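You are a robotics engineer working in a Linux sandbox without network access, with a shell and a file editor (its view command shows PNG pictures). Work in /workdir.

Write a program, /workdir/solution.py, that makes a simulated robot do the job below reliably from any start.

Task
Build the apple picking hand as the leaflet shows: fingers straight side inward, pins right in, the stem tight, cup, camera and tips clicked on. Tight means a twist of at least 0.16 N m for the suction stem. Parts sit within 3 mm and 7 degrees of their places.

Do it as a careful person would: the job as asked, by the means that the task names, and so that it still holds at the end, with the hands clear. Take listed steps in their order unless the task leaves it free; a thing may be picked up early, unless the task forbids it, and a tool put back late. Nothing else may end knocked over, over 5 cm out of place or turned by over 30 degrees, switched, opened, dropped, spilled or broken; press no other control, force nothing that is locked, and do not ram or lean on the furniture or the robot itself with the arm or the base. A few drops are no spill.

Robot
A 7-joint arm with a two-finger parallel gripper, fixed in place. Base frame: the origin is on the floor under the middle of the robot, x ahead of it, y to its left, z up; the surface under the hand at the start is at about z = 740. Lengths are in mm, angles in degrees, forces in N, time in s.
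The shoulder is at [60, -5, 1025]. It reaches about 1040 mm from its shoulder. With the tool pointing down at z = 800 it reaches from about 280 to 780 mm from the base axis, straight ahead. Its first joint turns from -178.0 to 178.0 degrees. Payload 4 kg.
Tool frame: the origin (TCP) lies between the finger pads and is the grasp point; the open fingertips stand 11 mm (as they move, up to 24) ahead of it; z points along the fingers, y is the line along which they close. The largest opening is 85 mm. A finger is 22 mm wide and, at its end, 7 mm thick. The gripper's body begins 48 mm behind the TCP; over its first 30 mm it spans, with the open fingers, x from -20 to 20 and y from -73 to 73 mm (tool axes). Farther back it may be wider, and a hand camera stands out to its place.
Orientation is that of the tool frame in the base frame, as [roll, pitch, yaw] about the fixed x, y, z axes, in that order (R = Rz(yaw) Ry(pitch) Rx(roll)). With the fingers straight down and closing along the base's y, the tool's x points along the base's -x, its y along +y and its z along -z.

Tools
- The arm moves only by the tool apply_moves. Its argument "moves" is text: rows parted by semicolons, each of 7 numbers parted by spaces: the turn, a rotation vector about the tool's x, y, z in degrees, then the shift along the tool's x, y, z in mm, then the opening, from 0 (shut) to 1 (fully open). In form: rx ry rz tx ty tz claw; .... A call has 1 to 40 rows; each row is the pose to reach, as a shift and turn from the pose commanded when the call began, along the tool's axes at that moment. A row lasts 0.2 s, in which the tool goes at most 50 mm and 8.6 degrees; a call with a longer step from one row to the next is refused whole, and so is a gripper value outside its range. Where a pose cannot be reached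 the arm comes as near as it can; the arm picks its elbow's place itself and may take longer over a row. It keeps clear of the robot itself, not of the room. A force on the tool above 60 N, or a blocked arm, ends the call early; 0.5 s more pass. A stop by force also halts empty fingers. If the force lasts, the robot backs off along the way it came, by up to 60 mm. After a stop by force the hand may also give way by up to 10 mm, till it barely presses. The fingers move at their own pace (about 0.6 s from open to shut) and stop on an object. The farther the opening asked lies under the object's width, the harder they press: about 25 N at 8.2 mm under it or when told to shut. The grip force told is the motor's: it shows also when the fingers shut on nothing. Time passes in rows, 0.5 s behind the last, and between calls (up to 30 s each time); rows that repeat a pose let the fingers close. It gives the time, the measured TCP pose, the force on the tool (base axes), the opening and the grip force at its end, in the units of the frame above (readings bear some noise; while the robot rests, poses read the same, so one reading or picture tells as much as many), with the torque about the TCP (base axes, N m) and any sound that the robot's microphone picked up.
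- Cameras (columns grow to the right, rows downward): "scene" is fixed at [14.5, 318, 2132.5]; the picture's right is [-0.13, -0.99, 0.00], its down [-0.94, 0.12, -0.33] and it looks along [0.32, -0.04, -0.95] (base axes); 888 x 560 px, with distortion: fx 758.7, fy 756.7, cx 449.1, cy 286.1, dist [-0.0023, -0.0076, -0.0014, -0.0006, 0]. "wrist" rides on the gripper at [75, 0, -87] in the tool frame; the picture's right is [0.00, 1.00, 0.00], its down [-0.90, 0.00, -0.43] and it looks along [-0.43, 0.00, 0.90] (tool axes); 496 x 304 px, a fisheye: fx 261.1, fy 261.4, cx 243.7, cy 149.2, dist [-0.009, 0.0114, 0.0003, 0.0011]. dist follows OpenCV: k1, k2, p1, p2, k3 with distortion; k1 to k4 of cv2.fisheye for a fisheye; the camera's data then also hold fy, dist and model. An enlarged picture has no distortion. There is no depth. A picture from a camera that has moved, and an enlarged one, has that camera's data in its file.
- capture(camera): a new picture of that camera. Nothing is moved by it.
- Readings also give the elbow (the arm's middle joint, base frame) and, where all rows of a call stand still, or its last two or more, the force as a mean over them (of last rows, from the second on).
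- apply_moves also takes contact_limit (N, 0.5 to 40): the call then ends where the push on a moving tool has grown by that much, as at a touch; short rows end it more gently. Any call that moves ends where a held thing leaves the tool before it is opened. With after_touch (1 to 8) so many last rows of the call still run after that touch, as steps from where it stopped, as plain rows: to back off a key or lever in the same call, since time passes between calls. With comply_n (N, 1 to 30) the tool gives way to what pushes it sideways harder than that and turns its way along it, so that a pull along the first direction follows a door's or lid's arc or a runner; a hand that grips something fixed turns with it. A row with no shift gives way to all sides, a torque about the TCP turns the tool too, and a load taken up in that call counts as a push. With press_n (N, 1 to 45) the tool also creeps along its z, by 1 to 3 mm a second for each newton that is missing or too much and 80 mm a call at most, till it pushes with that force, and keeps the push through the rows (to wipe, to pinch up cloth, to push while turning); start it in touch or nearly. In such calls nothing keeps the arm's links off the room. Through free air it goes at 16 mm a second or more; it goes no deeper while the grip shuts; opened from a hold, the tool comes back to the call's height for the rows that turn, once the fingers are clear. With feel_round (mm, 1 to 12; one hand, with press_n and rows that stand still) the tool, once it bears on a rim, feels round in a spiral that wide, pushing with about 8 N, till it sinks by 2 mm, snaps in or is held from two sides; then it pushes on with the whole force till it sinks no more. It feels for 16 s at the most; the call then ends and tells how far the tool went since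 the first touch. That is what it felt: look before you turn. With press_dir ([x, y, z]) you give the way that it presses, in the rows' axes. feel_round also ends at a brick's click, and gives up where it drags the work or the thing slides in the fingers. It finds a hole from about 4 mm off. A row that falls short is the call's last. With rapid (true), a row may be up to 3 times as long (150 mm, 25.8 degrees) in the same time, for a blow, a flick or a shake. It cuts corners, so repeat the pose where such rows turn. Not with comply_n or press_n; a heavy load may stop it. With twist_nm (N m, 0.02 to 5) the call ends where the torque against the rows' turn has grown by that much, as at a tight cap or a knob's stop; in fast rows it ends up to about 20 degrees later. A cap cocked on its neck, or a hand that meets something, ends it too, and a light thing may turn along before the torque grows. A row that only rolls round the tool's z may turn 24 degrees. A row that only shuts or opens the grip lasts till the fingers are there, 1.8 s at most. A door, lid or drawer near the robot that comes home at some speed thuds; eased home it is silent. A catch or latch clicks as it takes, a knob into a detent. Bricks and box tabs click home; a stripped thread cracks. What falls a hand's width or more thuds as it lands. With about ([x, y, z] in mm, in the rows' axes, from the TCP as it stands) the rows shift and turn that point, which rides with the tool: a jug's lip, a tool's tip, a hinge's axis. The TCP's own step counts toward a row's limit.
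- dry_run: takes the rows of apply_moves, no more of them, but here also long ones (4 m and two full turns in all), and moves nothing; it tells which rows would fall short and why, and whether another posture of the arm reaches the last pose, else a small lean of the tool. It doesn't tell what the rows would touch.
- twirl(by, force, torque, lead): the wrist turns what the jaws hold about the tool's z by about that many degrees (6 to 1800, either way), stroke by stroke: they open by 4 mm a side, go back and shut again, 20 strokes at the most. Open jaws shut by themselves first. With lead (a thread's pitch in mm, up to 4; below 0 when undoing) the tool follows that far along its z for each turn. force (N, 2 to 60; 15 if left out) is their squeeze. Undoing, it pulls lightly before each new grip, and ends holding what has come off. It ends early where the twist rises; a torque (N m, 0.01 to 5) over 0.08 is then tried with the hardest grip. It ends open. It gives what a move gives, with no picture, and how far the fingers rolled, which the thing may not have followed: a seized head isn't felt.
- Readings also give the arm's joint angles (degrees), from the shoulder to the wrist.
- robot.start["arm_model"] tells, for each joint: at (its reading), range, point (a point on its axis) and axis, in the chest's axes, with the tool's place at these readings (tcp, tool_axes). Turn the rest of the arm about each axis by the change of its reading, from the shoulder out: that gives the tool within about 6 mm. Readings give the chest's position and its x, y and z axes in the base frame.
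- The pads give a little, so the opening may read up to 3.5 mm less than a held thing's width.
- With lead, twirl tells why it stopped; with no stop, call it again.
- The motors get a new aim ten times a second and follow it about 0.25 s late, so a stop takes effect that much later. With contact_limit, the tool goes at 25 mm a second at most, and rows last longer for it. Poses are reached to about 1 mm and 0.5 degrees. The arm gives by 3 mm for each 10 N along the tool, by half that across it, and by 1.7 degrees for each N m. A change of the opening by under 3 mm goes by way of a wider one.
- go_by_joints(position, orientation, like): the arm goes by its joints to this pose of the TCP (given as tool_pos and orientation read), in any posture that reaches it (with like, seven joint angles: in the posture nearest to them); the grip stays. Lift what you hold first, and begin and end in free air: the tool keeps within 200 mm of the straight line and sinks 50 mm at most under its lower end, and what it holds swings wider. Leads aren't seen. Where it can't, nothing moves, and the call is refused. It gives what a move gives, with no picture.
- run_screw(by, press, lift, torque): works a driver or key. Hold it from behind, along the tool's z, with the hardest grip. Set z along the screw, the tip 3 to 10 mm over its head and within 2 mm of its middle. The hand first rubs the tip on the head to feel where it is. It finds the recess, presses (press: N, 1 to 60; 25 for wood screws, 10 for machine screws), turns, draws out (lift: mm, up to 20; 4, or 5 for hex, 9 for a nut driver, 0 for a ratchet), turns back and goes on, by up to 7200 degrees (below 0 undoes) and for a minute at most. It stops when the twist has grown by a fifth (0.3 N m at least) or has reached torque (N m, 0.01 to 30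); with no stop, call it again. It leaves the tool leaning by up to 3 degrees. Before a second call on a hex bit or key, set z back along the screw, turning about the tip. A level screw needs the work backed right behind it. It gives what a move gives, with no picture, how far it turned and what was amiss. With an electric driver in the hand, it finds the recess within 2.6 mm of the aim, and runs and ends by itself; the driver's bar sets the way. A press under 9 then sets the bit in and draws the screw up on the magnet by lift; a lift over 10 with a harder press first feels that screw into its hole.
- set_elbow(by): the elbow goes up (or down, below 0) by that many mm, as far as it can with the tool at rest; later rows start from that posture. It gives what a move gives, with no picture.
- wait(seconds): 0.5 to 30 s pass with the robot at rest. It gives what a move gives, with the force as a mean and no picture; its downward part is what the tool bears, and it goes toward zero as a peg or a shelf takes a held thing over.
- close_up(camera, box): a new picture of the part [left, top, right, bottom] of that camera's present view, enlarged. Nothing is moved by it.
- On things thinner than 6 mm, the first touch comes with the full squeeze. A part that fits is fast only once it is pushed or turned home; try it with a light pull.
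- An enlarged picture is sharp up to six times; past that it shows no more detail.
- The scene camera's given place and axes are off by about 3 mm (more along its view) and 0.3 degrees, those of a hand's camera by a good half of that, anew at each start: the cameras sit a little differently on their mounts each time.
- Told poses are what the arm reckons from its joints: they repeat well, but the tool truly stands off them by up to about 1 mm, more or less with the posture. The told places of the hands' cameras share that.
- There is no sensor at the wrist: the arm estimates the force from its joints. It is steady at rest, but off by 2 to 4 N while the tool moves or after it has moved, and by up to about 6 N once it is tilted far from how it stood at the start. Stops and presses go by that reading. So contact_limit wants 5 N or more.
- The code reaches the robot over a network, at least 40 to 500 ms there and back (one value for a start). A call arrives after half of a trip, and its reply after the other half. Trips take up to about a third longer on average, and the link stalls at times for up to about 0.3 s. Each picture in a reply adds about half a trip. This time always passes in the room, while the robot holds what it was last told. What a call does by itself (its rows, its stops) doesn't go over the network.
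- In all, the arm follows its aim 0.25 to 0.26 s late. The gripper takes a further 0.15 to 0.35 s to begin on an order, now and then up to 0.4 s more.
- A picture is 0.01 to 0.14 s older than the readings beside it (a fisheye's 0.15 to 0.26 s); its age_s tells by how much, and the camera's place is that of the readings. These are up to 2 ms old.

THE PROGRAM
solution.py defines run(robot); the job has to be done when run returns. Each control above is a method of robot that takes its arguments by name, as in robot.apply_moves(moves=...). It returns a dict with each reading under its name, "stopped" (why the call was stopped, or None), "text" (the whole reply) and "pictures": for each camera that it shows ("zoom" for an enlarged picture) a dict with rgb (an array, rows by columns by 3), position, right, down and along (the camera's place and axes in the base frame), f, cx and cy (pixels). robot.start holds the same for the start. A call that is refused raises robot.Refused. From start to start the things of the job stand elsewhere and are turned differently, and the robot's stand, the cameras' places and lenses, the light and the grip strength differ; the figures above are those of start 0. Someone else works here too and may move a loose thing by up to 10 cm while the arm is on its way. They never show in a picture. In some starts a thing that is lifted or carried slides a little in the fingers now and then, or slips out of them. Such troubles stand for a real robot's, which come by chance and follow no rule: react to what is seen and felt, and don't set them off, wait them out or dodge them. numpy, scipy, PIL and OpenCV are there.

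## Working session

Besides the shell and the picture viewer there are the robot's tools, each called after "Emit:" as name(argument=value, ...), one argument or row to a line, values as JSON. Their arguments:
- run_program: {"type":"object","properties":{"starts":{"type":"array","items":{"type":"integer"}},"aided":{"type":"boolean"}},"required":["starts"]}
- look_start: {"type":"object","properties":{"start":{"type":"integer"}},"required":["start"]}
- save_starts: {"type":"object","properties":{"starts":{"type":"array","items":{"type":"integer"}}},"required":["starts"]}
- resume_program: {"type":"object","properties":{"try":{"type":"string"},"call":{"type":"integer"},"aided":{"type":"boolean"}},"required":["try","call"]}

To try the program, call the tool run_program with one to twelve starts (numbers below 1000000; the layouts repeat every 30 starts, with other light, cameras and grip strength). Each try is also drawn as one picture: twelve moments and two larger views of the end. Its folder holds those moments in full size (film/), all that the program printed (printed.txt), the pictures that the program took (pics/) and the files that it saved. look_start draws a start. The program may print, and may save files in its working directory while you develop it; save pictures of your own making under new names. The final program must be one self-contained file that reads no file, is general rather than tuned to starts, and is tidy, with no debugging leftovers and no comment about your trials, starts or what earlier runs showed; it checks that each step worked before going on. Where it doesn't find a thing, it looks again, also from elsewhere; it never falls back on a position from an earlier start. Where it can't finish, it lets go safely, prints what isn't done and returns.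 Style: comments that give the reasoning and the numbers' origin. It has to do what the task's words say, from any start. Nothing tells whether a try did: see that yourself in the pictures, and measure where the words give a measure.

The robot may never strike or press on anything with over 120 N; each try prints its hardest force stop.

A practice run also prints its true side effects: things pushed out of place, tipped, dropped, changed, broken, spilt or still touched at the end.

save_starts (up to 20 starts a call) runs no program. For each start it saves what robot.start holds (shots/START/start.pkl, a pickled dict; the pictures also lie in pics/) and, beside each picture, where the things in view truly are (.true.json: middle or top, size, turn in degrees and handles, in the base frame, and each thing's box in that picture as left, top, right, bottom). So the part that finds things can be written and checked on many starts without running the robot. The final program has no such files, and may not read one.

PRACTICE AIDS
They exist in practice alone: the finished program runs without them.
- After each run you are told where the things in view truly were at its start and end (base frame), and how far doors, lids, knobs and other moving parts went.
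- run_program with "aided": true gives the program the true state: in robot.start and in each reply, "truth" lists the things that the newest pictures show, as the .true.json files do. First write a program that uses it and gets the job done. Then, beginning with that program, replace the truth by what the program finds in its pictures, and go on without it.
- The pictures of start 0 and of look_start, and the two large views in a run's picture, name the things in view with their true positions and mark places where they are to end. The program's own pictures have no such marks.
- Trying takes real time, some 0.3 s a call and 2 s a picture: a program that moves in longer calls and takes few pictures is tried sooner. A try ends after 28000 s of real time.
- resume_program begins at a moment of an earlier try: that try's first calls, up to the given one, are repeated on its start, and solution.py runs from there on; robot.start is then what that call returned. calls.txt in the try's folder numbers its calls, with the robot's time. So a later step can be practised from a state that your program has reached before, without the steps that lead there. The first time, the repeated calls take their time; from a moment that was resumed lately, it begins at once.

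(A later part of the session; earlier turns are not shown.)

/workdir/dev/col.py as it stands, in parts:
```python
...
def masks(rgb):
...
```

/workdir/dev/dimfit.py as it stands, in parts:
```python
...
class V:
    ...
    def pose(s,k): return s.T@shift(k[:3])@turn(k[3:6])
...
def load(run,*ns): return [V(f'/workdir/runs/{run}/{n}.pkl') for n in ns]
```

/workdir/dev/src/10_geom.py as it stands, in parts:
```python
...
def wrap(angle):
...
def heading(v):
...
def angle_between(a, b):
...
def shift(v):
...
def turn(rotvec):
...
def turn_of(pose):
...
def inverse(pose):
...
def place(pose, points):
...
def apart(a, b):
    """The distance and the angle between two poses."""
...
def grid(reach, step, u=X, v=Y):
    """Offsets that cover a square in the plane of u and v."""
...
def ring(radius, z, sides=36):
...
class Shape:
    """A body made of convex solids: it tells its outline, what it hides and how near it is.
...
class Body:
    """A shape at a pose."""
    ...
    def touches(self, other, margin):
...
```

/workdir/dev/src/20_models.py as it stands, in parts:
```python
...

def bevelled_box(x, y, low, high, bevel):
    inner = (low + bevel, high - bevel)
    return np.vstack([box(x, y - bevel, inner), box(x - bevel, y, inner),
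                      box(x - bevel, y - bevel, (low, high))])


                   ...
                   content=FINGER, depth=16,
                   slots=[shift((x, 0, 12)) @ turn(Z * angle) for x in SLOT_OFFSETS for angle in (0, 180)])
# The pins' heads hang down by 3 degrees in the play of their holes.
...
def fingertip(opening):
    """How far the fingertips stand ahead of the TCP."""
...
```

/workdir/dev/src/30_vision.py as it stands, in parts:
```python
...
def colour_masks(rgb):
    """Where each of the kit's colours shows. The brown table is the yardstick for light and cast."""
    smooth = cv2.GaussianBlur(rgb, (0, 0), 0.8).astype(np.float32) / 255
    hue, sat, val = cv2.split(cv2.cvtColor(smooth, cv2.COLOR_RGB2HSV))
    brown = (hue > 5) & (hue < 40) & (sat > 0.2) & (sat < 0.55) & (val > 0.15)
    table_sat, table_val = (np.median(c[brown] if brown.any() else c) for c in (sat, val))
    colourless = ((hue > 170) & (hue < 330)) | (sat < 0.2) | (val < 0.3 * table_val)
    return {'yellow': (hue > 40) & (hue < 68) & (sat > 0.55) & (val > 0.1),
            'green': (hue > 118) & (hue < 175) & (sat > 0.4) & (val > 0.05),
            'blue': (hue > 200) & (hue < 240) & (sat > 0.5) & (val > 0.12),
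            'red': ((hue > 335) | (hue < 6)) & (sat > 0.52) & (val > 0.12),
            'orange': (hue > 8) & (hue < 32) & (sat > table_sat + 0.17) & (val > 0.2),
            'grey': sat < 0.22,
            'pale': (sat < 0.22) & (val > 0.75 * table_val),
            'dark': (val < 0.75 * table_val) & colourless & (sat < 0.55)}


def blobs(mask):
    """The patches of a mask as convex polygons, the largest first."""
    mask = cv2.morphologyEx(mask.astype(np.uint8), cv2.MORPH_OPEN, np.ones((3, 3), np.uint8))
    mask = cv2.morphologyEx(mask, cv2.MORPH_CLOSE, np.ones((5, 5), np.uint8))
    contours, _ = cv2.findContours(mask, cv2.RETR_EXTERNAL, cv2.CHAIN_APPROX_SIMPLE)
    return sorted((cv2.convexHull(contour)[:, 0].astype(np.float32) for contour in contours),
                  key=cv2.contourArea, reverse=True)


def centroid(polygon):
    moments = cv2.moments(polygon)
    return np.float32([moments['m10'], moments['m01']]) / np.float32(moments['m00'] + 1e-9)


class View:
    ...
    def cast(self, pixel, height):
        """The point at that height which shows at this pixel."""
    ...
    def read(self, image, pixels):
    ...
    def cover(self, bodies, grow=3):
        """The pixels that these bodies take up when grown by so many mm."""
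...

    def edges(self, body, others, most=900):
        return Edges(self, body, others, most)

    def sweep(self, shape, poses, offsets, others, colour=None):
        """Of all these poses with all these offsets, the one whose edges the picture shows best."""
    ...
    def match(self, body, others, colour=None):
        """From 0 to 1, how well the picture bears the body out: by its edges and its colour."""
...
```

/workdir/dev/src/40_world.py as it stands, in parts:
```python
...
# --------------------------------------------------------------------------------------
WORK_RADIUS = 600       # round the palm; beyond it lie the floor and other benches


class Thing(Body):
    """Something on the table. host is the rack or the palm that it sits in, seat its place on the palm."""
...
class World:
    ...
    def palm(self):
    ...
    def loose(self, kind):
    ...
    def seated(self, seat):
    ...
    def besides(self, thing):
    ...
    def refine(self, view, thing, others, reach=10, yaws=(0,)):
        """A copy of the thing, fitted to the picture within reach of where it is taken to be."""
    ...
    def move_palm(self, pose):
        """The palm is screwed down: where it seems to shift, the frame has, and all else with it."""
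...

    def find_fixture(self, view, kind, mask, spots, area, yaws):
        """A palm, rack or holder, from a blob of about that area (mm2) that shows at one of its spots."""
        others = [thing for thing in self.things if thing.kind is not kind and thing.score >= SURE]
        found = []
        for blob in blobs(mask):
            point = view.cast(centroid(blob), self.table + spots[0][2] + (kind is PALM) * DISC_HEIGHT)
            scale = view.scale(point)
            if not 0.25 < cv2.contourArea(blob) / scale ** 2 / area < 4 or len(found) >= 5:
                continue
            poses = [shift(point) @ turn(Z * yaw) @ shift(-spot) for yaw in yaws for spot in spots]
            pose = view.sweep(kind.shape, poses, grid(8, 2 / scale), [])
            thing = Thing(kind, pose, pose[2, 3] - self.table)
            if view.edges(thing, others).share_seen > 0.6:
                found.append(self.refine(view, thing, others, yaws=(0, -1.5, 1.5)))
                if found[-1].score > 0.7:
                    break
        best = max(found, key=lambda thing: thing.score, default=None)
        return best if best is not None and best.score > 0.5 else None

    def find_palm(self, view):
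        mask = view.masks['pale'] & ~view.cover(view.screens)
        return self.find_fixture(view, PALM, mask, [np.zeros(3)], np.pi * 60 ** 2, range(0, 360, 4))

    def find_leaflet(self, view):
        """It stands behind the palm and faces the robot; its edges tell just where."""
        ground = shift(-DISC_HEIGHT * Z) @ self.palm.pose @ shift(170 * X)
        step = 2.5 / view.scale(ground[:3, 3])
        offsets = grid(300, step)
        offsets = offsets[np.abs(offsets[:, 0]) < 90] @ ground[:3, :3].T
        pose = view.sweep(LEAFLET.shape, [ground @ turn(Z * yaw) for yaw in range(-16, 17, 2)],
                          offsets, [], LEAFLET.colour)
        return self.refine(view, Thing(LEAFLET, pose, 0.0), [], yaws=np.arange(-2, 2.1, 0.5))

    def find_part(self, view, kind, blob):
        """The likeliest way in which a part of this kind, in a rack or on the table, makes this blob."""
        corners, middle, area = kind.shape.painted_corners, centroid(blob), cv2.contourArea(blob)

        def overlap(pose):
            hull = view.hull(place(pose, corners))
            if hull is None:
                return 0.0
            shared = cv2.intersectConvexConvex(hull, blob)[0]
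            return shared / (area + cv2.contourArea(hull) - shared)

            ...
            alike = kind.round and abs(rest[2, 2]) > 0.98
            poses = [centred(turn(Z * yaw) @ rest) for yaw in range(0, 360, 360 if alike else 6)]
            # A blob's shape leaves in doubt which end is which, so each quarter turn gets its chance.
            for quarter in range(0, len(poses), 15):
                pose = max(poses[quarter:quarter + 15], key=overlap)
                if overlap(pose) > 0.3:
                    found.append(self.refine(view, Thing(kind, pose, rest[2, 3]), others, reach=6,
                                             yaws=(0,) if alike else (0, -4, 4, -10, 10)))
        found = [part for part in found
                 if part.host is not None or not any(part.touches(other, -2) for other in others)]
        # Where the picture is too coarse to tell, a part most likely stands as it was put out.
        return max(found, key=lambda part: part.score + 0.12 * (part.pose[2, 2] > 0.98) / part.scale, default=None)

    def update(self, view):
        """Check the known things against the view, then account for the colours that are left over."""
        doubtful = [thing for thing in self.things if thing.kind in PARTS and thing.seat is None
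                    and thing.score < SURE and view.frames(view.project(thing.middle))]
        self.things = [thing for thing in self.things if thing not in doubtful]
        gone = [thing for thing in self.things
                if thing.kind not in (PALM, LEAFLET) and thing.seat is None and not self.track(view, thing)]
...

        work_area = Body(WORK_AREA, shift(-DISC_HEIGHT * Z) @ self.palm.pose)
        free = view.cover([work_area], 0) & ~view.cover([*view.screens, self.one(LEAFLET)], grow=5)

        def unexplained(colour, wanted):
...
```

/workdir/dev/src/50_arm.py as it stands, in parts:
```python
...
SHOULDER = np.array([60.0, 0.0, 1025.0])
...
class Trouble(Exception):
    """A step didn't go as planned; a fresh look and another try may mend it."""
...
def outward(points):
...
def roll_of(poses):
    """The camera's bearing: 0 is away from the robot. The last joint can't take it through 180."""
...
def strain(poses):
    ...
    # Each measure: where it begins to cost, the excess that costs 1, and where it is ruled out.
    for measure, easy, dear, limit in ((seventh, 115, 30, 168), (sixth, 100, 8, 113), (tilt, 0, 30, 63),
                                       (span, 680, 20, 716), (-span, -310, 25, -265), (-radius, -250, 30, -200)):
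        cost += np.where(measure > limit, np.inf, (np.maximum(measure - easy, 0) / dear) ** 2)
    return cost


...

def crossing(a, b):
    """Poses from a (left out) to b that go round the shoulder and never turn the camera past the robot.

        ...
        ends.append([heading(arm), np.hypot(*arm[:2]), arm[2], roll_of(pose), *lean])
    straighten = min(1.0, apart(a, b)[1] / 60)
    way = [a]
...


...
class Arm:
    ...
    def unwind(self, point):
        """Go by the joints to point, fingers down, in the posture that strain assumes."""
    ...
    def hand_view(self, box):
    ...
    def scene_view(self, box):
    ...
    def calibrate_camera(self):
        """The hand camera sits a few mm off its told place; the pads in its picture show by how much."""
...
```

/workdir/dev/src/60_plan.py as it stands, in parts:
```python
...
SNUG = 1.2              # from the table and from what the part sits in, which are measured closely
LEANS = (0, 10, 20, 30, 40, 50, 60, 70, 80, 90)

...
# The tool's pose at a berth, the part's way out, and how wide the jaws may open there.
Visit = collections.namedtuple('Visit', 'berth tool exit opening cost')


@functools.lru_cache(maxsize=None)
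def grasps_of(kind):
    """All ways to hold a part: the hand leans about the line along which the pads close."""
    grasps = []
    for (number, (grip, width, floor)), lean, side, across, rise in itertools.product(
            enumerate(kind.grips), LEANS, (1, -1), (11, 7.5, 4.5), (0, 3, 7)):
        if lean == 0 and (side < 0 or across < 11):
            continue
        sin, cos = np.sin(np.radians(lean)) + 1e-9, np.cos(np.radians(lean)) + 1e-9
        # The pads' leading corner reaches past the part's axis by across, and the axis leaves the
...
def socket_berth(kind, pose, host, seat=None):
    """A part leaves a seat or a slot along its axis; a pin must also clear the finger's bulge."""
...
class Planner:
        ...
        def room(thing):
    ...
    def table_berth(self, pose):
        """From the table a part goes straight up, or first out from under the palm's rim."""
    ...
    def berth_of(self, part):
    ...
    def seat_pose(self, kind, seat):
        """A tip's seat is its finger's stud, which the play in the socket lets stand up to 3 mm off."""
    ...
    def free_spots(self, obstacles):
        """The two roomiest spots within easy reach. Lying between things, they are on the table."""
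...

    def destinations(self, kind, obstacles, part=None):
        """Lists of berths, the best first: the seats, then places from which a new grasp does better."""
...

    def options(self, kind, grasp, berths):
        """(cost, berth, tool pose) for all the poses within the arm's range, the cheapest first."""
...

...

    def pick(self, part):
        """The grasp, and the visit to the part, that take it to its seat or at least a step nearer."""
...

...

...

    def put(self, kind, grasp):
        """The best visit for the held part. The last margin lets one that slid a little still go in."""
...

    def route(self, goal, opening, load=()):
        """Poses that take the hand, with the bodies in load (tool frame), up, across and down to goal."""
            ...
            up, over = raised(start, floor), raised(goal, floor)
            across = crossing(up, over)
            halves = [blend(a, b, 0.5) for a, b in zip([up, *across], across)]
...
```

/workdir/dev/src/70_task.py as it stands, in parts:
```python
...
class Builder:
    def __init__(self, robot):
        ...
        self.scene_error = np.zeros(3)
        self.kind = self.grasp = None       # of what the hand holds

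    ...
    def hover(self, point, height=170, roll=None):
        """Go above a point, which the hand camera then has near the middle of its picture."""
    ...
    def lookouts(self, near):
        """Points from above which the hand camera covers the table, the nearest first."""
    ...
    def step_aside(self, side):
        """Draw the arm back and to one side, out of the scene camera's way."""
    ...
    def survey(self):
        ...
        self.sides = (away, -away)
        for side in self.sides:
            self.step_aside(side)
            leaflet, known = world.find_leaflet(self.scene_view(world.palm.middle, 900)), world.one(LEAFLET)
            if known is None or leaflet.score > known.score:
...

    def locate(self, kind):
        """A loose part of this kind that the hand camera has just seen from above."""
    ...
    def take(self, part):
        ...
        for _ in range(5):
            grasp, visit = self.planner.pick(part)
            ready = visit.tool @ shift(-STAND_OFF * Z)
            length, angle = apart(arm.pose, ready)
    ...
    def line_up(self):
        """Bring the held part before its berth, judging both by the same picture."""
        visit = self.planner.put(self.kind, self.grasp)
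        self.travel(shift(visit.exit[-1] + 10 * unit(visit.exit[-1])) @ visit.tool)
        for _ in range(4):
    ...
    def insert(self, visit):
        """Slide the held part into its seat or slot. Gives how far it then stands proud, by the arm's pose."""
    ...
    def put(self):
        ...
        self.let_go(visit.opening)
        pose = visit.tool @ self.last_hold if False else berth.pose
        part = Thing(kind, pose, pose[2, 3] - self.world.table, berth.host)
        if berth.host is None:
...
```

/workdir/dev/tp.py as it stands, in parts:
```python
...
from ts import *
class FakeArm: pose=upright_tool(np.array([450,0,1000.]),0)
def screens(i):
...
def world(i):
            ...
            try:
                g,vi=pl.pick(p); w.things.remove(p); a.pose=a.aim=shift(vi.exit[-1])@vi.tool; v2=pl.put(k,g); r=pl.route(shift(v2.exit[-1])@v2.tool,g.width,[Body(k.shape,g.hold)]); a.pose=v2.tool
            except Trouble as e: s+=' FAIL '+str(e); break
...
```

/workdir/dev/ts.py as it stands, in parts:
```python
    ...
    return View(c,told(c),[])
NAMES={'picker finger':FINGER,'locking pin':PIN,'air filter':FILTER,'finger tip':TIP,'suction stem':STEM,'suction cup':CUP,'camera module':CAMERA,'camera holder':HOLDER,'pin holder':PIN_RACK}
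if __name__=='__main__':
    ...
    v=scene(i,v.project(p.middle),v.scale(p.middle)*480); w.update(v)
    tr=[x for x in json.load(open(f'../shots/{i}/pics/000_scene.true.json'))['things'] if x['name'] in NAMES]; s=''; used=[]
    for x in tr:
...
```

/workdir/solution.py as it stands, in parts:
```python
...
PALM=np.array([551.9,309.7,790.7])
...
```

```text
10 6s {'finger tip': 5}  | lter 0/-2>0/9 | stem 0/16>0/9 |  cup 0/33>0/9 | mera 0/21>0/8 | nger 0/72>0/10 0/73>0/-115 10/-109>9/-46c0.3 | pin 27/23>20/11c1.0 22/28>20/-118c1.0 22/-148>24/-41c1.0 |  tip 10/106>10/109c0.6 10/92>10/114 10/100>10/117
0 6s {}  | lter 0/12>0/-31 | stem 0/-22>0/-31 |  cup 0/-1>0/-31 | mera 0/-47>0/-29 | nger 0/48>0/92 0/44>0/-34 0/-137>0/26c0.3 | pin 22/12>20/-36c1.0 23/17>19/96c1.0 12/-157>31/21c2.3 |  tip 10/77>10/85 9/60>10/85 10/122>10/107
1 10s {}  | lter 0/7>0/-19 | stem 0/-16>0/-19 |  cup 0/-6>0/-19 | mera 9/51>10/30(REGRASP) 0/30>0/-17 | nger 19/24>20/-20 19/20>19/105 29/18>30/26(REGRASP) 40/26>40/26c0.6(REGRASP) 40/26>40/26c0.6(REGRASP) 40/26>40/26c0.6(REGRASP) | pin 22/0>20/-22c1.0 12/-4>9/108c2.3 15/-7>2/0(REGRASP) 2/0>2/0c0.6(REGRASP) 2/0>2/0c0.6(REGRASP) 2/0>2/0c0.6(REGRASP) |  tip 0/-34>0/-20 20/111>20/112c1.6 10/108>10/119
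2 7s {}  | lter 0/-8>0/-6 | stem 0/0>0/-6 |  cup 0/16>0/-6 | mera 0/-24>0/-19 | nger 10/49>9/103 20/43>20/-23 20/46>19/50(REGRASP) 9/-129>9/36c0.3 | pin 23/-6>20/-24c1.0 23/-11>19/106c1.0 46/-17>17/-147c2.9 |  tip 0/-120>0/-106 0/-117>0/-98 10/-4>10/22
3 5s {}  | lter 0/-36>0/-23 | stem 0/-14>0/-23 |  cup 0/-4>0/-23 | mera 0/-25>0/-21 | nger 0/34>0/101 10/34>10/-26 10/28>10/-146 | pin 22/0>20/-27c1.0 22/-4>19/104c1.0 12/6>10/-148c2.3 |  tip 0/-114>0/-101 0/-124>0/-93 0/-122>0/-100
4 5s {'air filter': 2, 'finger rack': 0}  | lter 0/-14>0/-19 | stem 0/-22>0/-19 |  cup 0/0>0/-19 | mera 39/-1>40/72c0.3 | nger | pin 22/-25>20/-22c1.0 13/-30>9/107c2.3 19/145>31/32c2.3 |  tip 0/77>0/83 0/72>0/89 10/43>10/68
5 6s {'finger tip': 2}  | lter 0/-1>0/-11 | stem 0/-10>0/-11 |  cup 0/13>0/-11 | mera 40/-83>40/-99c0.3 | nger 0/-100>0/-66c0.3 0/76>0/-12 9/-106>9/44c0.3 | pin 22/27>24/-11c1.0 22/32>24/113c1.0 22/-143>19/41c1.0 |  tip 0/-75>0/-87 9/52>9/67c0.6
6 6s {}  | lter 0/-28>0/-17 | stem 0/-12>0/-17 |  cup 0/14>0/-17 | mera 0/-27>0/-15 | nger 0/37>0/107 10/39>10/-18 9/28>9/-140 | pin 22/29>20/-20c1.0 22/33>19/111c1.0 22/-141>24/34c1.0 |  tip 0/18>0/39 0/22>0/41 0/17>0/47
9 7s {'finger': 2}  | lter 0/-35>0/-19 | stem 0/-16>0/-19 |  cup 0/-5>0/-19 | mera 39/27>40/73c0.3 | nger 19/47>20/-20 40/-46>40/17c1.5 | pin 22/-3>20/-21c1.0 13/-8>9/107c2.3 15/-12>2/-3c0.6(REGRASP) 2/-3>2/-3c0.6(REGRASP) 2/-3>2/-3c0.6(REGRASP) 2/-3>2/-3c0.6(REGRASP) |  tip 10/-10>10/-15 10/-30>10/-21 29/93>30/98c1.0
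14 5s {'air filter': 5, 'finger': 2, 'finger rack': 0, 'camera holder': 0}  | lter 0/-45>0/-117c2.1(REGRASP) 30/63>59/90c1.6 | stem 0/108>0/93 |  cup 0/120>0/93 | mera 0/25>0/-10 | nger | pin 22/21>20/-13c1.0 23/26>19/115c1.0 22/-148>24/39c1.0 |  tip 0/28>0/47 0/24>0/52 0/17>0/44
```

View /workdir/pics/m.png

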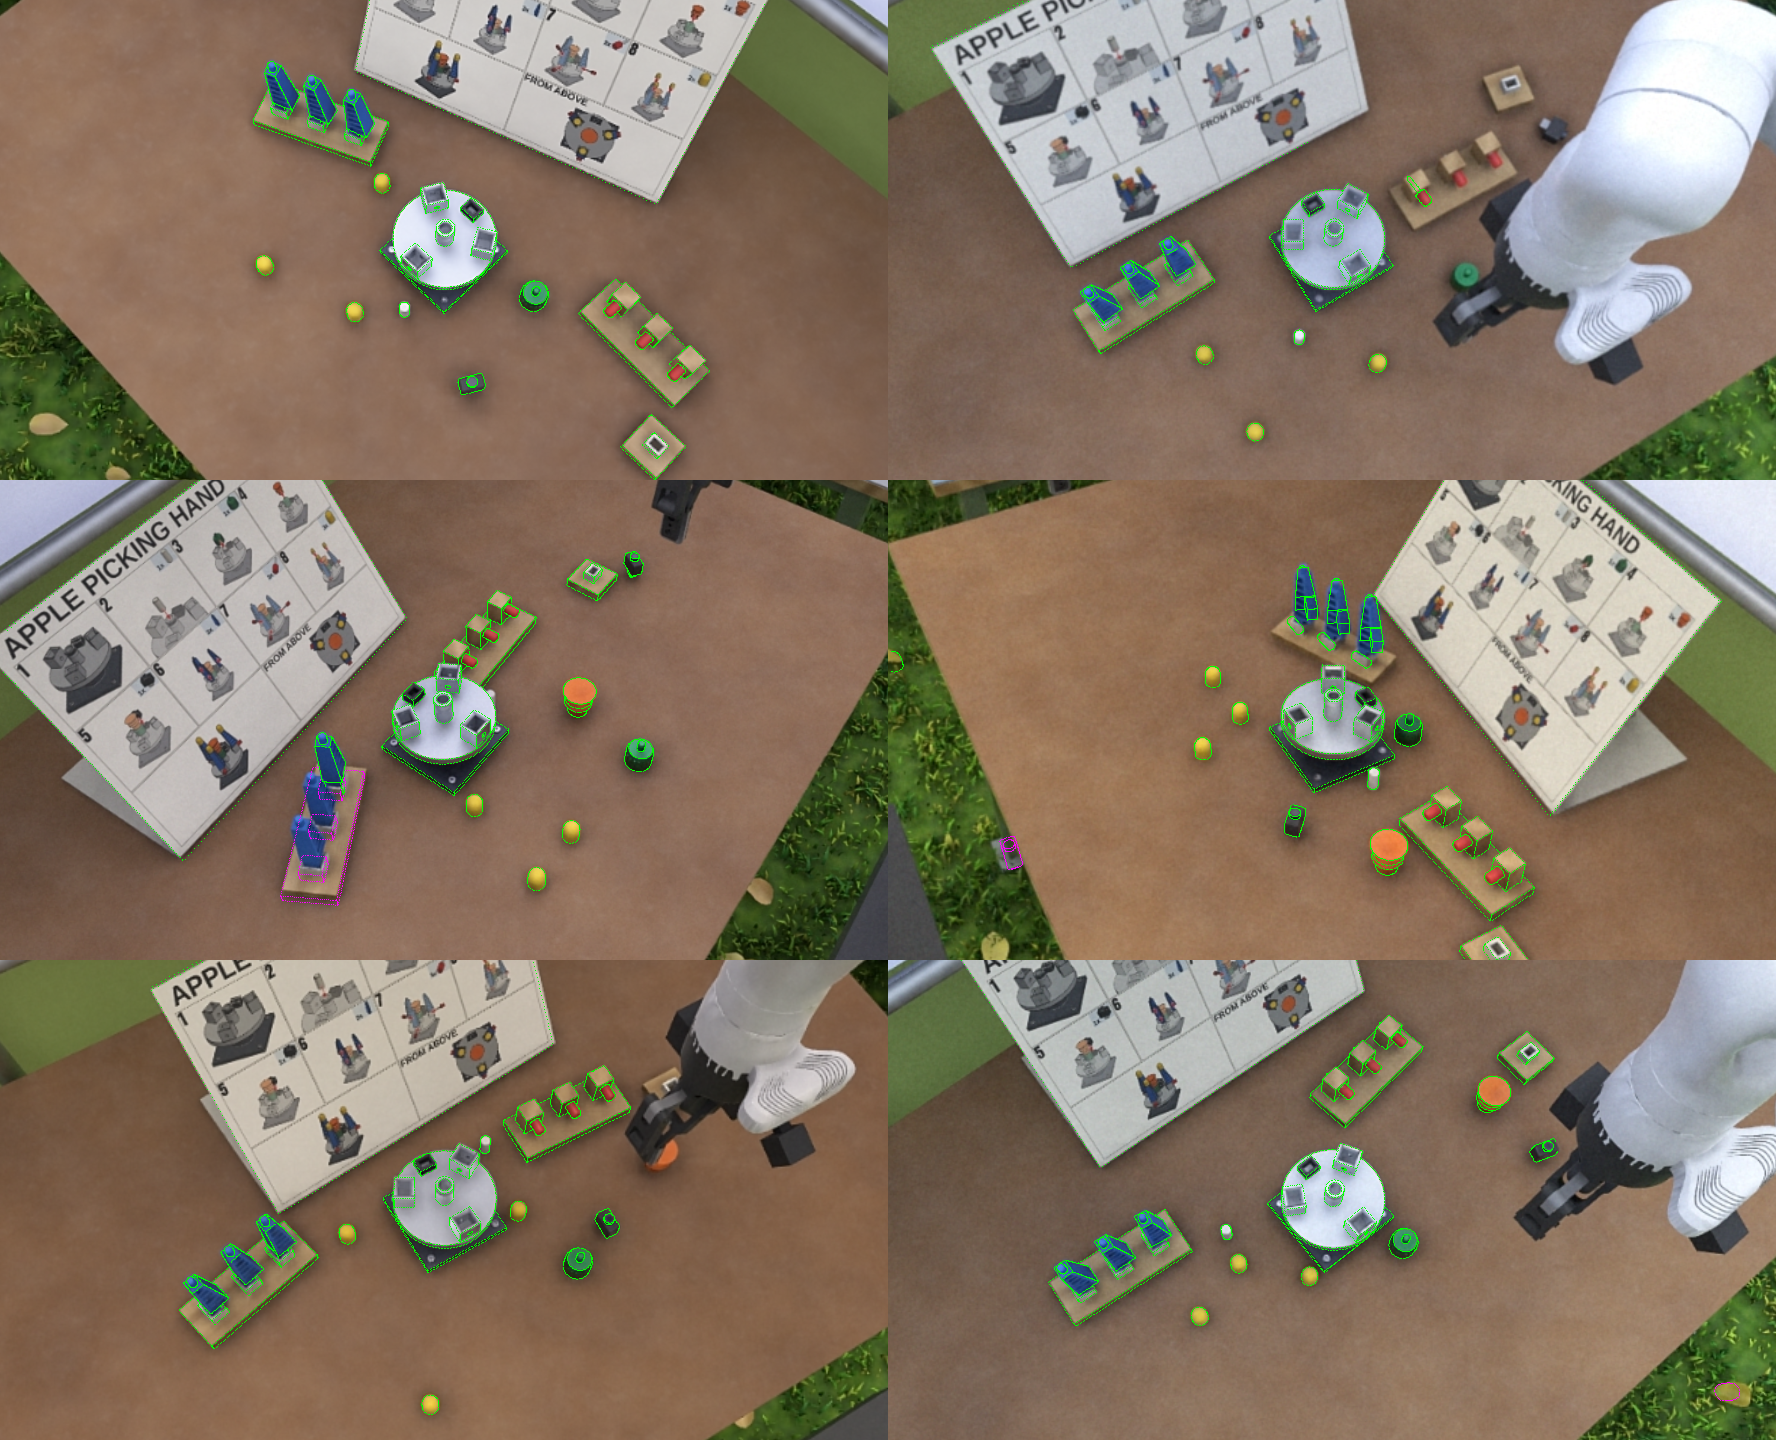

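```bash
cd /workdir/dev && python3 - <<'E'
s=open('src/50_arm.py').read()
s=s.replace("(seventh, 115, 30, 168)","(seventh, 115, 30, 183)").replace("(span, 680, 20, 716)","(span, 685, 20, 724)").replace("<= 717","<= 725")
s=s.replace('''def crossing(a, b):''','''def crossing(a, b, last_joint):''')
s=s.replace('''    straighten = min''','''    ends[0][3] = last_joint + wrap(ends[0][3] - last_joint)     # near 180 only the joint tells the side
    straighten = min''')
open('src/50_arm.py','w').write(s)
s=open('src/60_plan.py').read()
s=s.replace("crossing(up, over)","crossing(up, over, self.arm.joints[6])").replace("LEANS = (0, 10, 20, 30, 40,","LEANS = (0, 6, 12, 18, 24, 31, 40,")
open('src/60_plan.py','w').write(s)
s=open('tp.py').read()
s=s.replace("class FakeArm: ","class FakeArm: joints=[0]*7; ")
open('tp.py','w').write(s)
E
cat > t.py <<'E'
from tp import *
for i in range(15):
    w,v=world(i); a=FakeArm(); pl=Planner(w,a)
    F=[x for x in json.load(open(f'../shots/{i}/pics/000_scene.true.json'))['things'] if x['name']=='picker finger']
    P=[shift([*x['centre'][:2],752])@turn(Z*x['yaw'])@shift(-6.5*X) for x in F]; P.sort(key=lambda p:np.linalg.norm(p[:3,3]-SHOULDER))
    c=np.mean([p[:3,3] for p in P],0); rack=Thing(FINGER_RACK,shift(c-12*Z)@turn(Z*F[0]['yaw']),0)
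    w.things=[w.palm,w.one(LEAFLET),rack]+[Thing(FINGER,p,12,rack) for p in P]
    for k in (CUP,STEM,CAMERA): q=Thing(k,w.palm.pose@k.seats[0],0,w.palm); q.seat=k.seats[0]; w.things.append(q)
    s=f'{i} palm r{np.linalg.norm((w.palm.middle-SHOULDER)[:2]):.0f} y{wrap(heading(w.palm.pose[:3,0])-heading(w.palm.middle-SHOULDER)):.0f} rack y{wrap(F[0]["yaw"]-heading(c-SHOULDER)):.0f}'
    for f in w.loose(FINGER):
        s+=f' | r{np.linalg.norm((f.pose[:3,3]-SHOULDER)[:2]):.0f}'
        for seat in FINGER.seats:
            pl.destinations=lambda *a_:[[socket_berth(FINGER,w.palm.pose@seat,w.palm,seat)]]
            try: g,v1=pl.pick(f); v2=pl.put(FINGER,g); s+=f' {g.cost+v1.cost+v2.cost:4.1f}'
            except Trouble: s+='   --'
        w.things.remove(f)
    print(s)
E
python3 t.py
```

```text
0 palm r574 y-32 rack y-137 | r609  1.5  0.5  0.9 | r645  1.6  0.5  0.9 | r682  1.8  0.6  1.0
1 palm r625 y-19 rack y-155 | r751   --  1.3  2.3 | r796   --  1.9  4.7 | r841   --  3.1 10.9
2 palm r581 y-21 rack y-133 | r691  1.4  0.7  1.0 | r724  4.4  1.2  1.5 | r759  9.1  1.9  2.2
3 palm r537 y-24 rack y-145 | r638  1.9  0.4  0.9 | r678  2.2  0.6  0.9 | r720  2.6  0.9  1.2
4 palm r625 y-20 rack y-115 | r713   --  1.8  2.8 | r732   --  2.3  3.9 | r754   --  3.3  4.9
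5 palm r502 y-12 rack y-105 | r650  1.1  0.5  0.9 | r661  1.1  0.5  0.9 | r676  1.1  0.7  1.0
6 palm r521 y-17 rack y-143 | r648  1.6  0.4  0.9 | r686  1.9  0.6  0.9 | r728  2.3  0.9  1.2
7 palm r588 y-5 rack y-82 | r699  4.1  3.7  4.0 | r705  4.3  3.9  4.2 | r714  4.4  4.1  4.3
8 palm r644 y-20 rack y-102 | r755   --   --  4.9 | r764   --   --  4.9 | r777   --   --  4.9
9 palm r629 y-19 rack y-131 | r741   --  1.6  3.3 | r772   --  2.7  5.5 | r806   --  4.0  5.8
10 palm r541 y9 rack y-108 | r646  0.9  0.4  1.1 | r660  0.9  0.4  1.1 | r677  1.0  0.6  1.2
11 palm r580 y-21 rack y-114 | r715  4.9  2.0  2.3 | r733  8.4  2.6  2.8 | r755   --  3.5  3.8
12 palm r600 y-10 rack y-115 | r716  5.9  2.0  3.2 | r736   --  2.6  4.4 | r758   --  3.5  4.9
13 palm r609 y-15 rack y-88 | r707   --  5.1  4.9 | r708   --  5.1  4.9 | r709   --  5.1  4.9
14 palm r547 y-12 rack y-129 | r700  1.6  0.9  1.3 | r730  2.4  1.3  1.7 | r763  4.3  2.0  2.5
```

```bash
cd /workdir/dev && cat > ed.py <<'E'
def sub(f,*pairs):
    f='/workdir/dev/src/'+[x for x in __import__('os').listdir('/workdir/dev/src') if x.startswith(str(f))][0]; s=open(f).read()
    for p in pairs:
        if len(p)==2:
            assert s.count(p[0])==1,(s.count(p[0]),p[0]); s=s.replace(*p)
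        else:
            assert s.count(p[0])==1,(s.count(p[0]),p[0]); a=s.index(p[0]); b=s.index(p[1],a) if p[1] else len(s); s=s[:a]+p[2]+s[b:]
    open(f,'w').write(s)
E
python3 - <<'E'
from ed import sub
sub(30,("            'grey': sat","            'brown': ((hue < 50) | (hue > 330)) & (sat > 0.1),\n            'grey': sat"),
('def blobs(mask)','def centroid','''def blobs(mask, bridge=5):
    """The patches of a mask as convex polygons, the largest first; gaps under bridge pixels don't part them."""
    mask = cv2.morphologyEx(mask.astype(np.uint8), cv2.MORPH_OPEN, np.ones((3, 3), np.uint8))
    _, labels = cv2.connectedComponents(cv2.dilate(mask, np.ones((bridge, bridge), np.uint8)))
    groups = collections.defaultdict(list)
    for contour in cv2.findContours(mask, cv2.RETR_EXTERNAL, cv2.CHAIN_APPROX_SIMPLE)[0]:
        groups[labels[contour[0, 0, 1], contour[0, 0, 0]]].append(contour)
    hulls = [cv2.convexHull(np.vstack(group))[:, 0].astype(np.float32) for group in groups.values()]
    return sorted((hull for hull in hulls if cv2.contourArea(hull) > 8), key=cv2.contourArea, reverse=True)


'''),
('    def edges(self','''    def lay_on(self, blob, corners, pose):
        """Shift a pose over the table till these corners of it show centred on the blob.

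        Gives the share by which the two then overlap, and the new pose.
        """
        centre = place(pose, corners).mean(axis=0)
        target = self.cast(centroid(blob), centre[2])
        pose = shift(target - centre) @ pose
        hull = self.hull(place(pose, corners))
        if hull is not None:
            pose = shift(target - self.cast(centroid(hull), centre[2])) @ pose
        return self.overlap(blob, place(pose, corners)), pose

    def overlap(self, blob, points):
        hull = self.hull(points)
        if hull is None or len(hull) < 3:
            return 0.0
        shared = cv2.intersectConvexConvex(hull, blob)[0]
        return shared / (cv2.contourArea(blob) + cv2.contourArea(hull) - shared)

    def edges(self'''))
sub(20,('''def bevelled_box''','''@functools.lru_cache(maxsize=None)
def stocked(rack, offsets):
    """The shape of a rack with parts in the slots of these numbers, and those parts' coloured corners."""
    slots, part = [rack.slots[number] for number in offsets], rack.content.shape
    return (Shape(rack.shape.solids + [place(slot, solid) for slot in slots for solid in part.solids], spacing=2),
            np.vstack([place(slot, part.painted_corners) for slot in slots]))


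def bevelled_box'''.replace('offsets','numbers')),
("for x in SLOT_OFFSETS for angle in (0, 180)]","for angle in (0, 180) for x in SLOT_OFFSETS]"))
sub(40,("WORK_RADIUS = 600       # round the palm; beyond it lie the floor and other benches\n\n\n",""),
('    def find_fixture','    def find_leaflet','''    def find_fixture(self, view, kind, patches):
        """The palm by its disc, the holder by its socket, or a rack by the parts in it."""
        if kind.content:
            looks = [stocked(kind, numbers) for count in (3, 2, 1) for numbers in itertools.combinations(range(3), count)]
        else:
            looks = [(kind.shape, kind.shape.solids[kind is HOLDER])]
        height = DISC_HEIGHT * (kind is PALM)
        others = [thing for thing in self.things if thing.kind not in (kind, kind.content) and thing.score >= SURE]
        best = None
        for blob, (shape, corners) in itertools.product(patches, looks):
            upright = shift(Z * (self.table + height))
            if max(view.lay_on(blob, corners, turn(Z * yaw) @ upright)[0] for yaw in range(0, 180, 20)) < 0.3:
                continue
            laid = [view.lay_on(blob, corners, turn(Z * yaw) @ upright) for yaw in range(0, 360, 3)]
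            most = max(overlap for overlap, _ in laid)
            poses = [pose for overlap, pose in laid if overlap > 0.75 * most]
            scale = view.scale(poses[0][:3, 3])
            body = Body(shape, view.sweep(shape, poses, grid(9, 2 / scale), []))
            body.pose = view.fit(body, others, (3, 3, 0.3, 0.05, 0.05, 4))
            score = view.match(body, others)
            if score > (best.score if best else 0.5) and view.edges(body, others).share_seen > 0.6:
                best = Thing(kind, body.pose, height)
                best.score, best.scale = score, scale
                if score > 0.7:
                    break
        return best

    def find_palm(self, view):
        return self.find_fixture(view, PALM, blobs(view.masks['pale'] & ~view.cover(view.screens), bridge=3))

'''),
('        corners, middle, area','        found = [part for','''        corners = kind.shape.painted_corners
        others = [thing for thing in self.things if thing.score >= SURE or thing.kind not in PARTS]
        found = [self.refine(view, Thing(kind, rack.pose @ slot, slot[2, 3], rack), others, reach=4)
                 for rack in self.things if rack.kind.content is kind
                 for slot in rack.kind.slots if view.overlap(blob, place(rack.pose @ slot, corners)) > 0.12]
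        found = [part for part in found
                 if not any(other.kind is kind and apart(other.pose, part.pose)[0] < 15 for other in others)]
        for rest in kind.rests:
            if max((part.score for part in found), default=0) > (0.7 if found and found[0].host else 0.85):
                break
            alike = kind.round and abs(rest[2, 2]) > 0.98
            laid = [view.lay_on(blob, corners, shift(Z * self.table) @ turn(Z * yaw) @ rest)
                    for yaw in range(0, 360, 360 if alike else 6)]
            # A blob's shape leaves in doubt which end is which, so each quarter turn gets its chance.
            for quarter in range(0, len(laid), 15):
                overlap, pose = max(laid[quarter:quarter + 15], key=lambda pair: pair[0])
                if overlap > 0.3:
                    found.append(self.refine(view, Thing(kind, pose, rest[2, 3]), others, reach=6,
                                             yaws=(0,) if alike else (0, -4, 4, -10, 10)))
'''),
('        work_area = Body',None,'''        screened = view.cover([*view.screens, self.one(LEAFLET)], grow=5)
        ground = view.masks['brown'] | screened | view.cover(self.things)

        def on_table(blob):
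            """Within the arm's reach and with table all round, unlike a leaf on the floor."""
            middle = centroid(blob)
            around = middle + ring(np.linalg.norm(blob - middle, axis=1).max() + 5, 0)[:, :2]
            distance = np.linalg.norm((view.cast(middle, self.table) - SHOULDER)[:2])
            return 200 < distance < 980 and view.read(ground, around).mean() > 0.7

        def unexplained(colour, wanted, bridge=5):
            # Any thing has pale, grey or dark spots, but only its like shares a part's hue.
            known = [thing for thing in self.things if not (thing in gone and thing.kind is wanted)
                     and (colour in ('pale', 'grey', 'dark') or thing.kind is wanted)]
            return list(filter(on_table, blobs(view.masks[colour] & ~screened & ~view.cover(known), bridge)))

        for kind in (FINGER_RACK, PIN_RACK, FINGER, PIN, CUP, STEM, TIP, HOLDER, CAMERA, FILTER):
            if kind in PARTS:
                # Parts that overlap in the picture make one blob, which gives them up one by one.
                for _ in kind.seats:
                    count = len(self.things)
                    for blob in unexplained(kind.colour, kind)[:6]:
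                        part = self.find_part(view, kind, blob)
                        if part is not None and part.score > LIKELY:
                            self.things.append(part)
                    if len(self.things) == count:
                        break
            elif self.one(kind) in (None, *gone):
                if kind.content:
                    patches = unexplained(kind.content.colour, kind, int(50 * view.scale(view.cast(view.centre, self.table))))
                else:
                    patches = unexplained('grey', kind)
                found = self.find_fixture(view, kind, patches)
                if found is not None:
                    # Whatever was taken to be in the old one, or where the new one stands, is found anew.
                    self.things = [thing for thing in self.things if kind not in (thing.kind, thing.host and thing.host.kind)
                                   and not (thing.kind in PARTS and thing.touches(found, -2))] + [found]
'''))
sub(60,('    def destinations','    def options','''    def seat_berth(self, kind, seat):
        return socket_berth(kind, self.seat_pose(kind, seat), self.world.palm, seat)

    def free_seats(self, kind):
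        return [self.seat_berth(kind, seat) for seat in kind.seats if self.world.seated(seat) is None]

    def stopovers(self, kind, obstacles):
        """Lists of berths from which a new grasp can do better, the handiest first."""
        yield [socket_berth(kind, rack.pose @ slot, rack) for rack in obstacles if rack.kind.content is kind
               for slot in rack.kind.slots
               if not any(apart(rack.pose @ slot, other.pose)[0] < 20 for other in self.world.loose(kind))]
        spots = self.free_spots(obstacles)
        for rest in kind.rests:
            # Laid crosswise to the arm, a part can be taken from either end with the camera either way.
            standing = rest[2, 2] > 0.98
            yield [self.table_berth(shift(spot + Z * (0 if standing else 3))
                                    @ turn(Z * (heading(spot - SHOULDER) + yaw - heading(rest[:3, 2]))) @ rest)
                   for spot in spots for yaw in ((0, 45, 90, 135) if standing and not kind.round else (100, 260))]

'''),
('    def pick(self','    def route','''    def carry(self, part, berths, obstacles):
        """The cheapest plan that takes a part to one of these berths, or None."""
        kind, grasps = part.kind, grasps_of(part.kind)
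        starts = [self.options(kind, grasp, [self.berth_of(part)]) for grasp in grasps]
        ends = [here and self.options(kind, grasp, berths) for grasp, here in zip(grasps, starts)]
        # A tight fit costs as much as leaning by 35 degrees at both ends.
        bounds = sorted((grasps[n].cost + starts[n][0][0] + ends[n][0][0] + 3 * tight, n, tight)
                        for n in range(len(grasps)) if ends[n] for tight in (0, 1))
        best, least = None, np.inf
        for bound, n, tight in bounds:
            if bound >= least:
                break
            spent = grasps[n].cost + 3 * tight
            first = self.visit(kind, grasps[n], starts[n], obstacles, MARGINS[tight], least - spent - ends[n][0][0])
            second = first and self.visit(kind, grasps[n], ends[n], obstacles, MARGINS[tight], least - spent - first.cost)
            if second:
                best, least = Plan(part, grasps[n], first, second.berth), spent + first.cost + second.cost
        return best

    def plan(self, part):
        """What to carry where, so that this part gets to a seat or at least a step nearer."""
        kind, world = part.kind, self.world
        obstacles = world.besides(part)
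        plan = self.carry(part, self.free_seats(kind), obstacles)
        if plan is None and kind is FINGER:
            # A hand that has to lean to reach the rack can't serve the far socket. A finger that is
            # in already can be taken upright, though, and so move over to make room.
            for other in filter(None, map(world.seated, kind.seats)):
                if plan is None and self.carry(part, [self.seat_berth(kind, other.seat)],
                                               [thing for thing in obstacles if thing is not other]):
                    plan = self.carry(other, self.free_seats(kind), world.besides(other))
        for berths in self.stopovers(kind, obstacles) if plan is None else ():
            plan = plan or self.carry(part, berths, obstacles)
        if plan is None:
            raise Trouble(f'the hand has no room to take the {kind.name}')
        return plan

    def put(self, kind, grasp, goal):
        """The visit that sets the held part down: at the berth planned, if the grasp still allows it."""
        if goal.seat is not None:
            goal = self.seat_berth(kind, goal.seat)
        for berths in itertools.chain([[goal], self.free_seats(kind)], self.stopovers(kind, self.world.things)):
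            options = self.options(kind, grasp, berths)
            # The last margin lets a part that has slid a little still go in.
            for margin in (*MARGINS, -1.5):
                visit = self.visit(kind, grasp, options, self.world.things, margin)
                if visit:
                    return visit
        raise Trouble(f'there is no room to put the {kind.name} down')

'''),
("opening cost')\n","opening cost')\n# Which part to take, by what grasp and visit, and the berth to bring it to.\nPlan = collections.namedtuple('Plan', 'part grasp visit goal')\n"))
sub(70,('    def find_palm','    def locate','''    def step_aside(self):
        """Draw the arm back to one side and then the other, first away from the scene camera."""
        ahead = self.world.palm.middle - SHOULDER
        away = -1 if np.cross(ahead, self.whole_scene.eye - SHOULDER)[2] > 0 else 1
        for side in (away, -away):
            yield self.hover(SHOULDER + place(turn(Z * (heading(ahead) + side * 60)), 300 * X), 320)

    def overlook(self):
        self.world.update(self.scene_view(self.world.palm.middle - 60 * outward(self.world.palm.middle), 640))

    def glimpses_of_palm(self):
        """Where the palm seems to be: by the scene camera, and failing that from over the table."""
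        yield self.world.find_palm(self.scene_view(self.arm.pose[:3, 3], 2000))
        for point in self.lookouts(self.arm.pose[:3, 3]):
            self.hover(point, 320, roll=0)
            yield self.world.find_palm(self.scene_view(point, 2000))
            yield self.world.find_palm(self.arm.hand_view(WIDE))

    def survey(self):
        """Find the kit from above, then measure the palm closely with the hand camera."""
        world = self.world
        self.unwind()
        for guess in filter(None, self.glimpses_of_palm()):
            world.things, leaflets = [guess], []
            for _ in itertools.chain([None], self.step_aside()):
                leaflets.append(world.find_leaflet(self.scene_view(guess.middle, 900)))
                world.things = world.besides(world.one(LEAFLET)) + [max(leaflets, key=lambda thing: thing.score)]
                self.overlook()
                if world.one(LEAFLET).score > 0.5 and all(map(world.one, (*PARTS, FINGER_RACK, PIN_RACK, HOLDER))):
                    break
            for roll in (None, -90, 90):
                self.hover(guess.middle, 200, roll)
                if not self.arm.calibrate_camera():
                    continue
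                view = self.arm.hand_view(WIDE)
                palm, before = world.find_palm(view), guess.pose
                if palm:
                    world.move_palm(view.fit(palm, [], (3, 3, 5, 0.01, 0.01, 2)))
                    guess.score, self.scene_error = palm.score, (guess.pose - before)[:3, 3]
                    world.update(view)
                    return
        raise Trouble('the palm was not found')

'''),
('''            for side in self.sides:
                self.step_aside(side)
''','''            for _ in self.step_aside():
'''),
("            grasp, visit = self.planner.pick(part)\n","            part, grasp, visit, self.goal = self.planner.plan(part)\n"),
("self.kind = self.grasp = None       # of what the hand holds","self.kind = self.grasp = self.goal = None       # of the part in the hand"),
("""        visit = self.planner.put(self.kind, self.grasp)
        self.travel""","""        visit = self.planner.put(self.kind, self.grasp, self.goal)
        self.travel"""),
("self.planner.put(self.kind, self.grasp)\n","self.planner.put(self.kind, self.grasp, self.goal)\n"),
("""        pose = visit.tool @ self.last_hold if False else berth.pose
        part = Thing(kind, pose, pose[2, 3]""","""        part = Thing(kind, berth.pose, berth.pose[2, 3]"""))
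s=open('tp.py').read()
s=s.replace("g,vi=pl.pick(p); w.things.remove(p)","p,g,vi,goal=pl.plan(p); w.things.remove(p); s+='(SHIFT)'*(p.seat is not None)").replace("pl.put(k,g)","pl.put(k,g,goal)").replace("*520)","*640)")
open('tp.py','w').write(s)
E
python3 tp.py "[8,12,13,7,11,10,0,1,2,3,4,5,6,9,14]" | sed 's/| lter.*| nger/| nger/; s/|  tip.*//'
cat > tail.py <<'E'


# ---- dev harness ----
import pickle as _pk, time as _time, traceback as _tb
np.set_printoptions(suppress=True, linewidth=200, precision=2)
def _pv(T): return np.r_[T[:3,3], turn_of(T)].round(2)
_B = []
def LOG(*a):
    with open('log.txt', 'a') as f: print(*a, file=f)
class _Rec:
    def __init__(s, robot):
        s._r = robot; s.start = robot.start; s.Refused = robot.Refused; s.n = 0; s.t = 0
        s.f = None if hasattr(robot, 'replay') else open('rec.pkl', 'wb')
        s.dump(('start', {}, robot.start))
    def dump(s, x):
        if s.f: _pk.dump(x, s.f); s.f.flush()
    def __getattr__(s, name):
        def call(**k):
            s.n += 1
            try: r = getattr(s._r, name)(**k)
            except s.Refused as e:
                s.dump((name, k, str(e))); LOG(s.n, 'REFUSED', name, e); raise
            s.dump((name, k, dict(r))); s.t = r['time_s']
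            kk = {a: (b.count(';') + 1 if a == 'moves' else b) for a, b in k.items() if a not in ('press_dir', 'position', 'orientation', 'like')}
            LOG(' ', s.n, name[:5], kk, 't', r['time_s'], r['tool_pos'], 'F', r['ft_force'], 'w', r['grip_width'], 'q', np.round(r['joint angles']).astype(int), r.get('heard') or '', r.get('fingers rolled') or '', r['stopped'] or '')
            return r
        return call
def _draw(view, bodies, name):
    im = view.rgb.copy(); sc = view.screens
    for b in bodies:
        view.screens = [s for s in sc if s is not b]
        e = view.edges(b, [o for o in bodies if o is not b], 2000); p = np.round(e.pixels).astype(int)
        im[p[:, 1], p[:, 0]] = (0, 255, 0) if getattr(b, 'score', 1) >= SURE else (255, 0, 255)
    view.screens = sc
    cv2.imwrite('v%03d_%s.jpg' % (_B[0].arm.robot.n, name), im[..., ::-1], [cv2.IMWRITE_JPEG_QUALITY, 92])
def _wrap(cls, name, after):
    f = getattr(cls, name)
    def g(self, *a, **k):
        pre = getattr(self, 'grasp', None)
        r = f(self, *a, **k); after(self, r, pre, *a); return r
    setattr(cls, name, g)
_wrap(Builder, '__init__', lambda s, r, p, *a: _B.insert(0, s))
def _upd(s, r, p, view):
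    LOG('UPDATE', ' '.join('%s:%.2f%s' % (t.kind.name[-4:], t.score, '' if t.upright or t.host else 'L') for t in s.things if t.view is view), '| n', len(s.things), 'palm', _pv(s.palm.pose)); _draw(view, s.things, 'look')
_wrap(World, 'update', _upd)
_wrap(Arm, 'calibrate_camera', lambda s, r, p: LOG('CALIB', r, _pv(s.mount)))
_wrap(Arm, 'hand_view', lambda s, r, p, *a: setattr(s, 'last_view', r))
def _tl(T): return 'tilt %d roll %d' % (angle_between(T[:3, 2], -Z), roll_of(T))
_wrap(Planner, 'plan', lambda s, r, p, part: LOG('PLAN', part.kind.name, _pv(r.part.pose), _tl(r.visit.tool), 'cost %.1f %.1f' % (r.grasp.cost, r.visit.cost), 'open', r.visit.opening, 'hold', _pv(r.grasp.hold), 'to', r.goal.host and r.goal.host.kind.name))
def _held(s, r, p, view):
    pads = shift(Z * (fingertip(p.width) - 8))
    LOG('HELD', s.kind.name, 'moved', _pv(inverse(pads) @ s.grasp.hold @ inverse(p.hold) @ pads), 'foot', (s.grasp.hold - p.hold)[:3, 3], 'match %.2f' % view.match(r, []))
_wrap(Builder, 'sight_held', _held)
def _put(s, r, p, kind, grasp, goal):
    LOG('PUT', kind.name, _tl(r.tool), 'at', _pv(r.tool)[:3], 'open', r.opening, r.berth.host and r.berth.host.kind.name, 'palm', _pv(s.world.palm.pose))
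    v = s.arm.last_view
    if len(v.screens) > 1 and not hasattr(v, 'drawn'): v.drawn = 1; _draw(v, s.world.things + v.screens[1:], 'held')
_wrap(Planner, 'put', _put)
_wrap(Builder, 'insert', lambda s, r, p, v: LOG('INSERT', s.kind.name, np.round(r, 2), s.arm.sounds))
_insp = Builder.inspect
def _inspect(s, part, *a, **k):
    r = None
    try: r = _insp(s, part, *a, **k); return r
    finally:
        v = s.arm.last_view
        LOG('INSPECT', part.kind.name, r and np.round(r, 2), 'match %.2f' % v.match(part, s.world.besides(part))); _draw(v, s.world.besides(part) + [part], 'insp')
Builder.inspect = _inspect
_print = print
def print(*a, file=None):
    if file: return _print(*a, file=file)
    _print('[%d]' % _B[0].arm.robot.n, *a); LOG('SAY', *a)
_run = run
def run(robot):
    t = _time.time(); r = _Rec(robot)
    _run(r)
    print('calls', r.n, 'sim', r.t, 'real', round(_time.time() - t))
E
cat > build.sh <<'E'
#!/bin/bash
cd /workdir/dev
if [ "$1" = final ]; then cat src/*.py > ../solution.py; else cat src/*.py tail.py $1 > ../solution.py; fi
python3 -c "import ast;ast.parse(open('../solution.py').read())" && wc -l ../solution.py
E
chmod +x build.sh; ./build.sh; df -h /workdir | tail -1
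```

```text
8 9s {'finger': 2}  | nger 25/-13>24/15c3.0(SHIFT) 0/103>0/-21 24/-17>24/15c3.0 | pin 23/0>20/-23c1.0 22/3>24/109c1.0 12/173>45/30c2.3 
12 7s {'suction stem': 0, 'suction cup': 0, 'camera': 0, 'pin': 1, 'pin rack': 0, 'camera holder': 0}  | nger 24/70>24/-10 24/-20>24/26c3.0(SHIFT) 0/-10>0/-132 23/-23>24/-100c3.0 | pin 9/-13>10/-10c4.4 
13 8s {'air filter': 0}  | nger 23/1>24/20c3.0 23/2>24/-106c3.0 16/-83>17/42c0.3 | pin 35/-5>29/-17 12/1>9/112c2.3 12/6>17/-141c2.3 
7 7s {'finger': 2}  | nger 0/87>0/-5 12/96>12/118 | pin 23/16>19/-5c1.0 13/21>9/121c2.3 23/25>24/-134c1.0 
11 9s {'suction cup': 0, 'camera holder': 0}  | nger 17/68>18/-22 24/67>23/104(SHIFT) 0/-22>0/-143 31/64>31/-23 | pin 22/2>20/-24c1.0 22/-2>19/106c1.0 13/-8>17/-147c2.3 
10 7s {}  | nger 0/79>0/10 0/73>0/-115 6/-109>5/-46c0.3 | pin 27/23>20/11c1.0 22/28>20/-118c1.0 22/-148>24/-41c1.0 
0 8s {}  | nger 0/49>0/-34 0/45>0/93 5/-137>6/26c0.3 | pin 22/11>20/-36c1.0 22/17>19/96c1.0 12/-157>31/21c2.3 
1 9s {}  | nger 17/28>18/-21 23/23>23/105(SHIFT) 5/-20>5/-141 31/20>31/-21 | pin 32/0>30/-22 12/-4>9/107c2.3 19/-9>31/-147c2.3 
2 8s {}  | nger 6/48>6/-22 11/43>11/103 12/-135>11/35c0.3 | pin 22/-6>20/-24c1.0 23/-11>19/106c1.0 46/-18>17/-147c2.9 
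3 7s {}  | nger 0/35>0/-25 6/34>5/101 11/29>12/-146 | pin 22/0>20/-27c1.0 22/-4>19/104c1.0 12/6>10/-148c2.3 
4 11s {}  | nger 17/67>18/-21 17/66>17/105(SHIFT) 5/-21>6/-142 30/63>31/-21 | pin 22/-25>20/-22c1.0 13/-29>9/107c2.3 19/145>31/32c2.3 
5 8s {'finger tip': 2}  | nger 0/78>0/112 0/75>0/-13 5/-108>5/44c0.3 | pin 22/27>24/-12c1.0 22/32>24/113c1.0 22/-143>19/41c1.0 
6 8s {}  | nger 0/38>0/-18 5/39>5/108 11/29>11/-140 | pin 22/29>20/-20c1.0 22/34>19/111c1.0 22/-141>24/34c1.0 
9 10s {}  | nger 17/47>18/-20 40/-41>40/17c1.5(SHIFT) 5/-20>6/-141 31/42>31/-21 | pin 22/-3>20/-21c1.0 12/-8>9/107c2.3 19/-13>31/-147c4.4 
14 6s {'air filter': 2, 'finger': 2, 'camera holder': 0}  | nger 6/47>6/-13 18/40>17/113 | pin 22/21>19/115c1.0 22/26>20/-13c1.0 12/30>9/-137c2.3 
1725 ../solution.py
/dev/vda        252G  1.6G   80G   2% /
```

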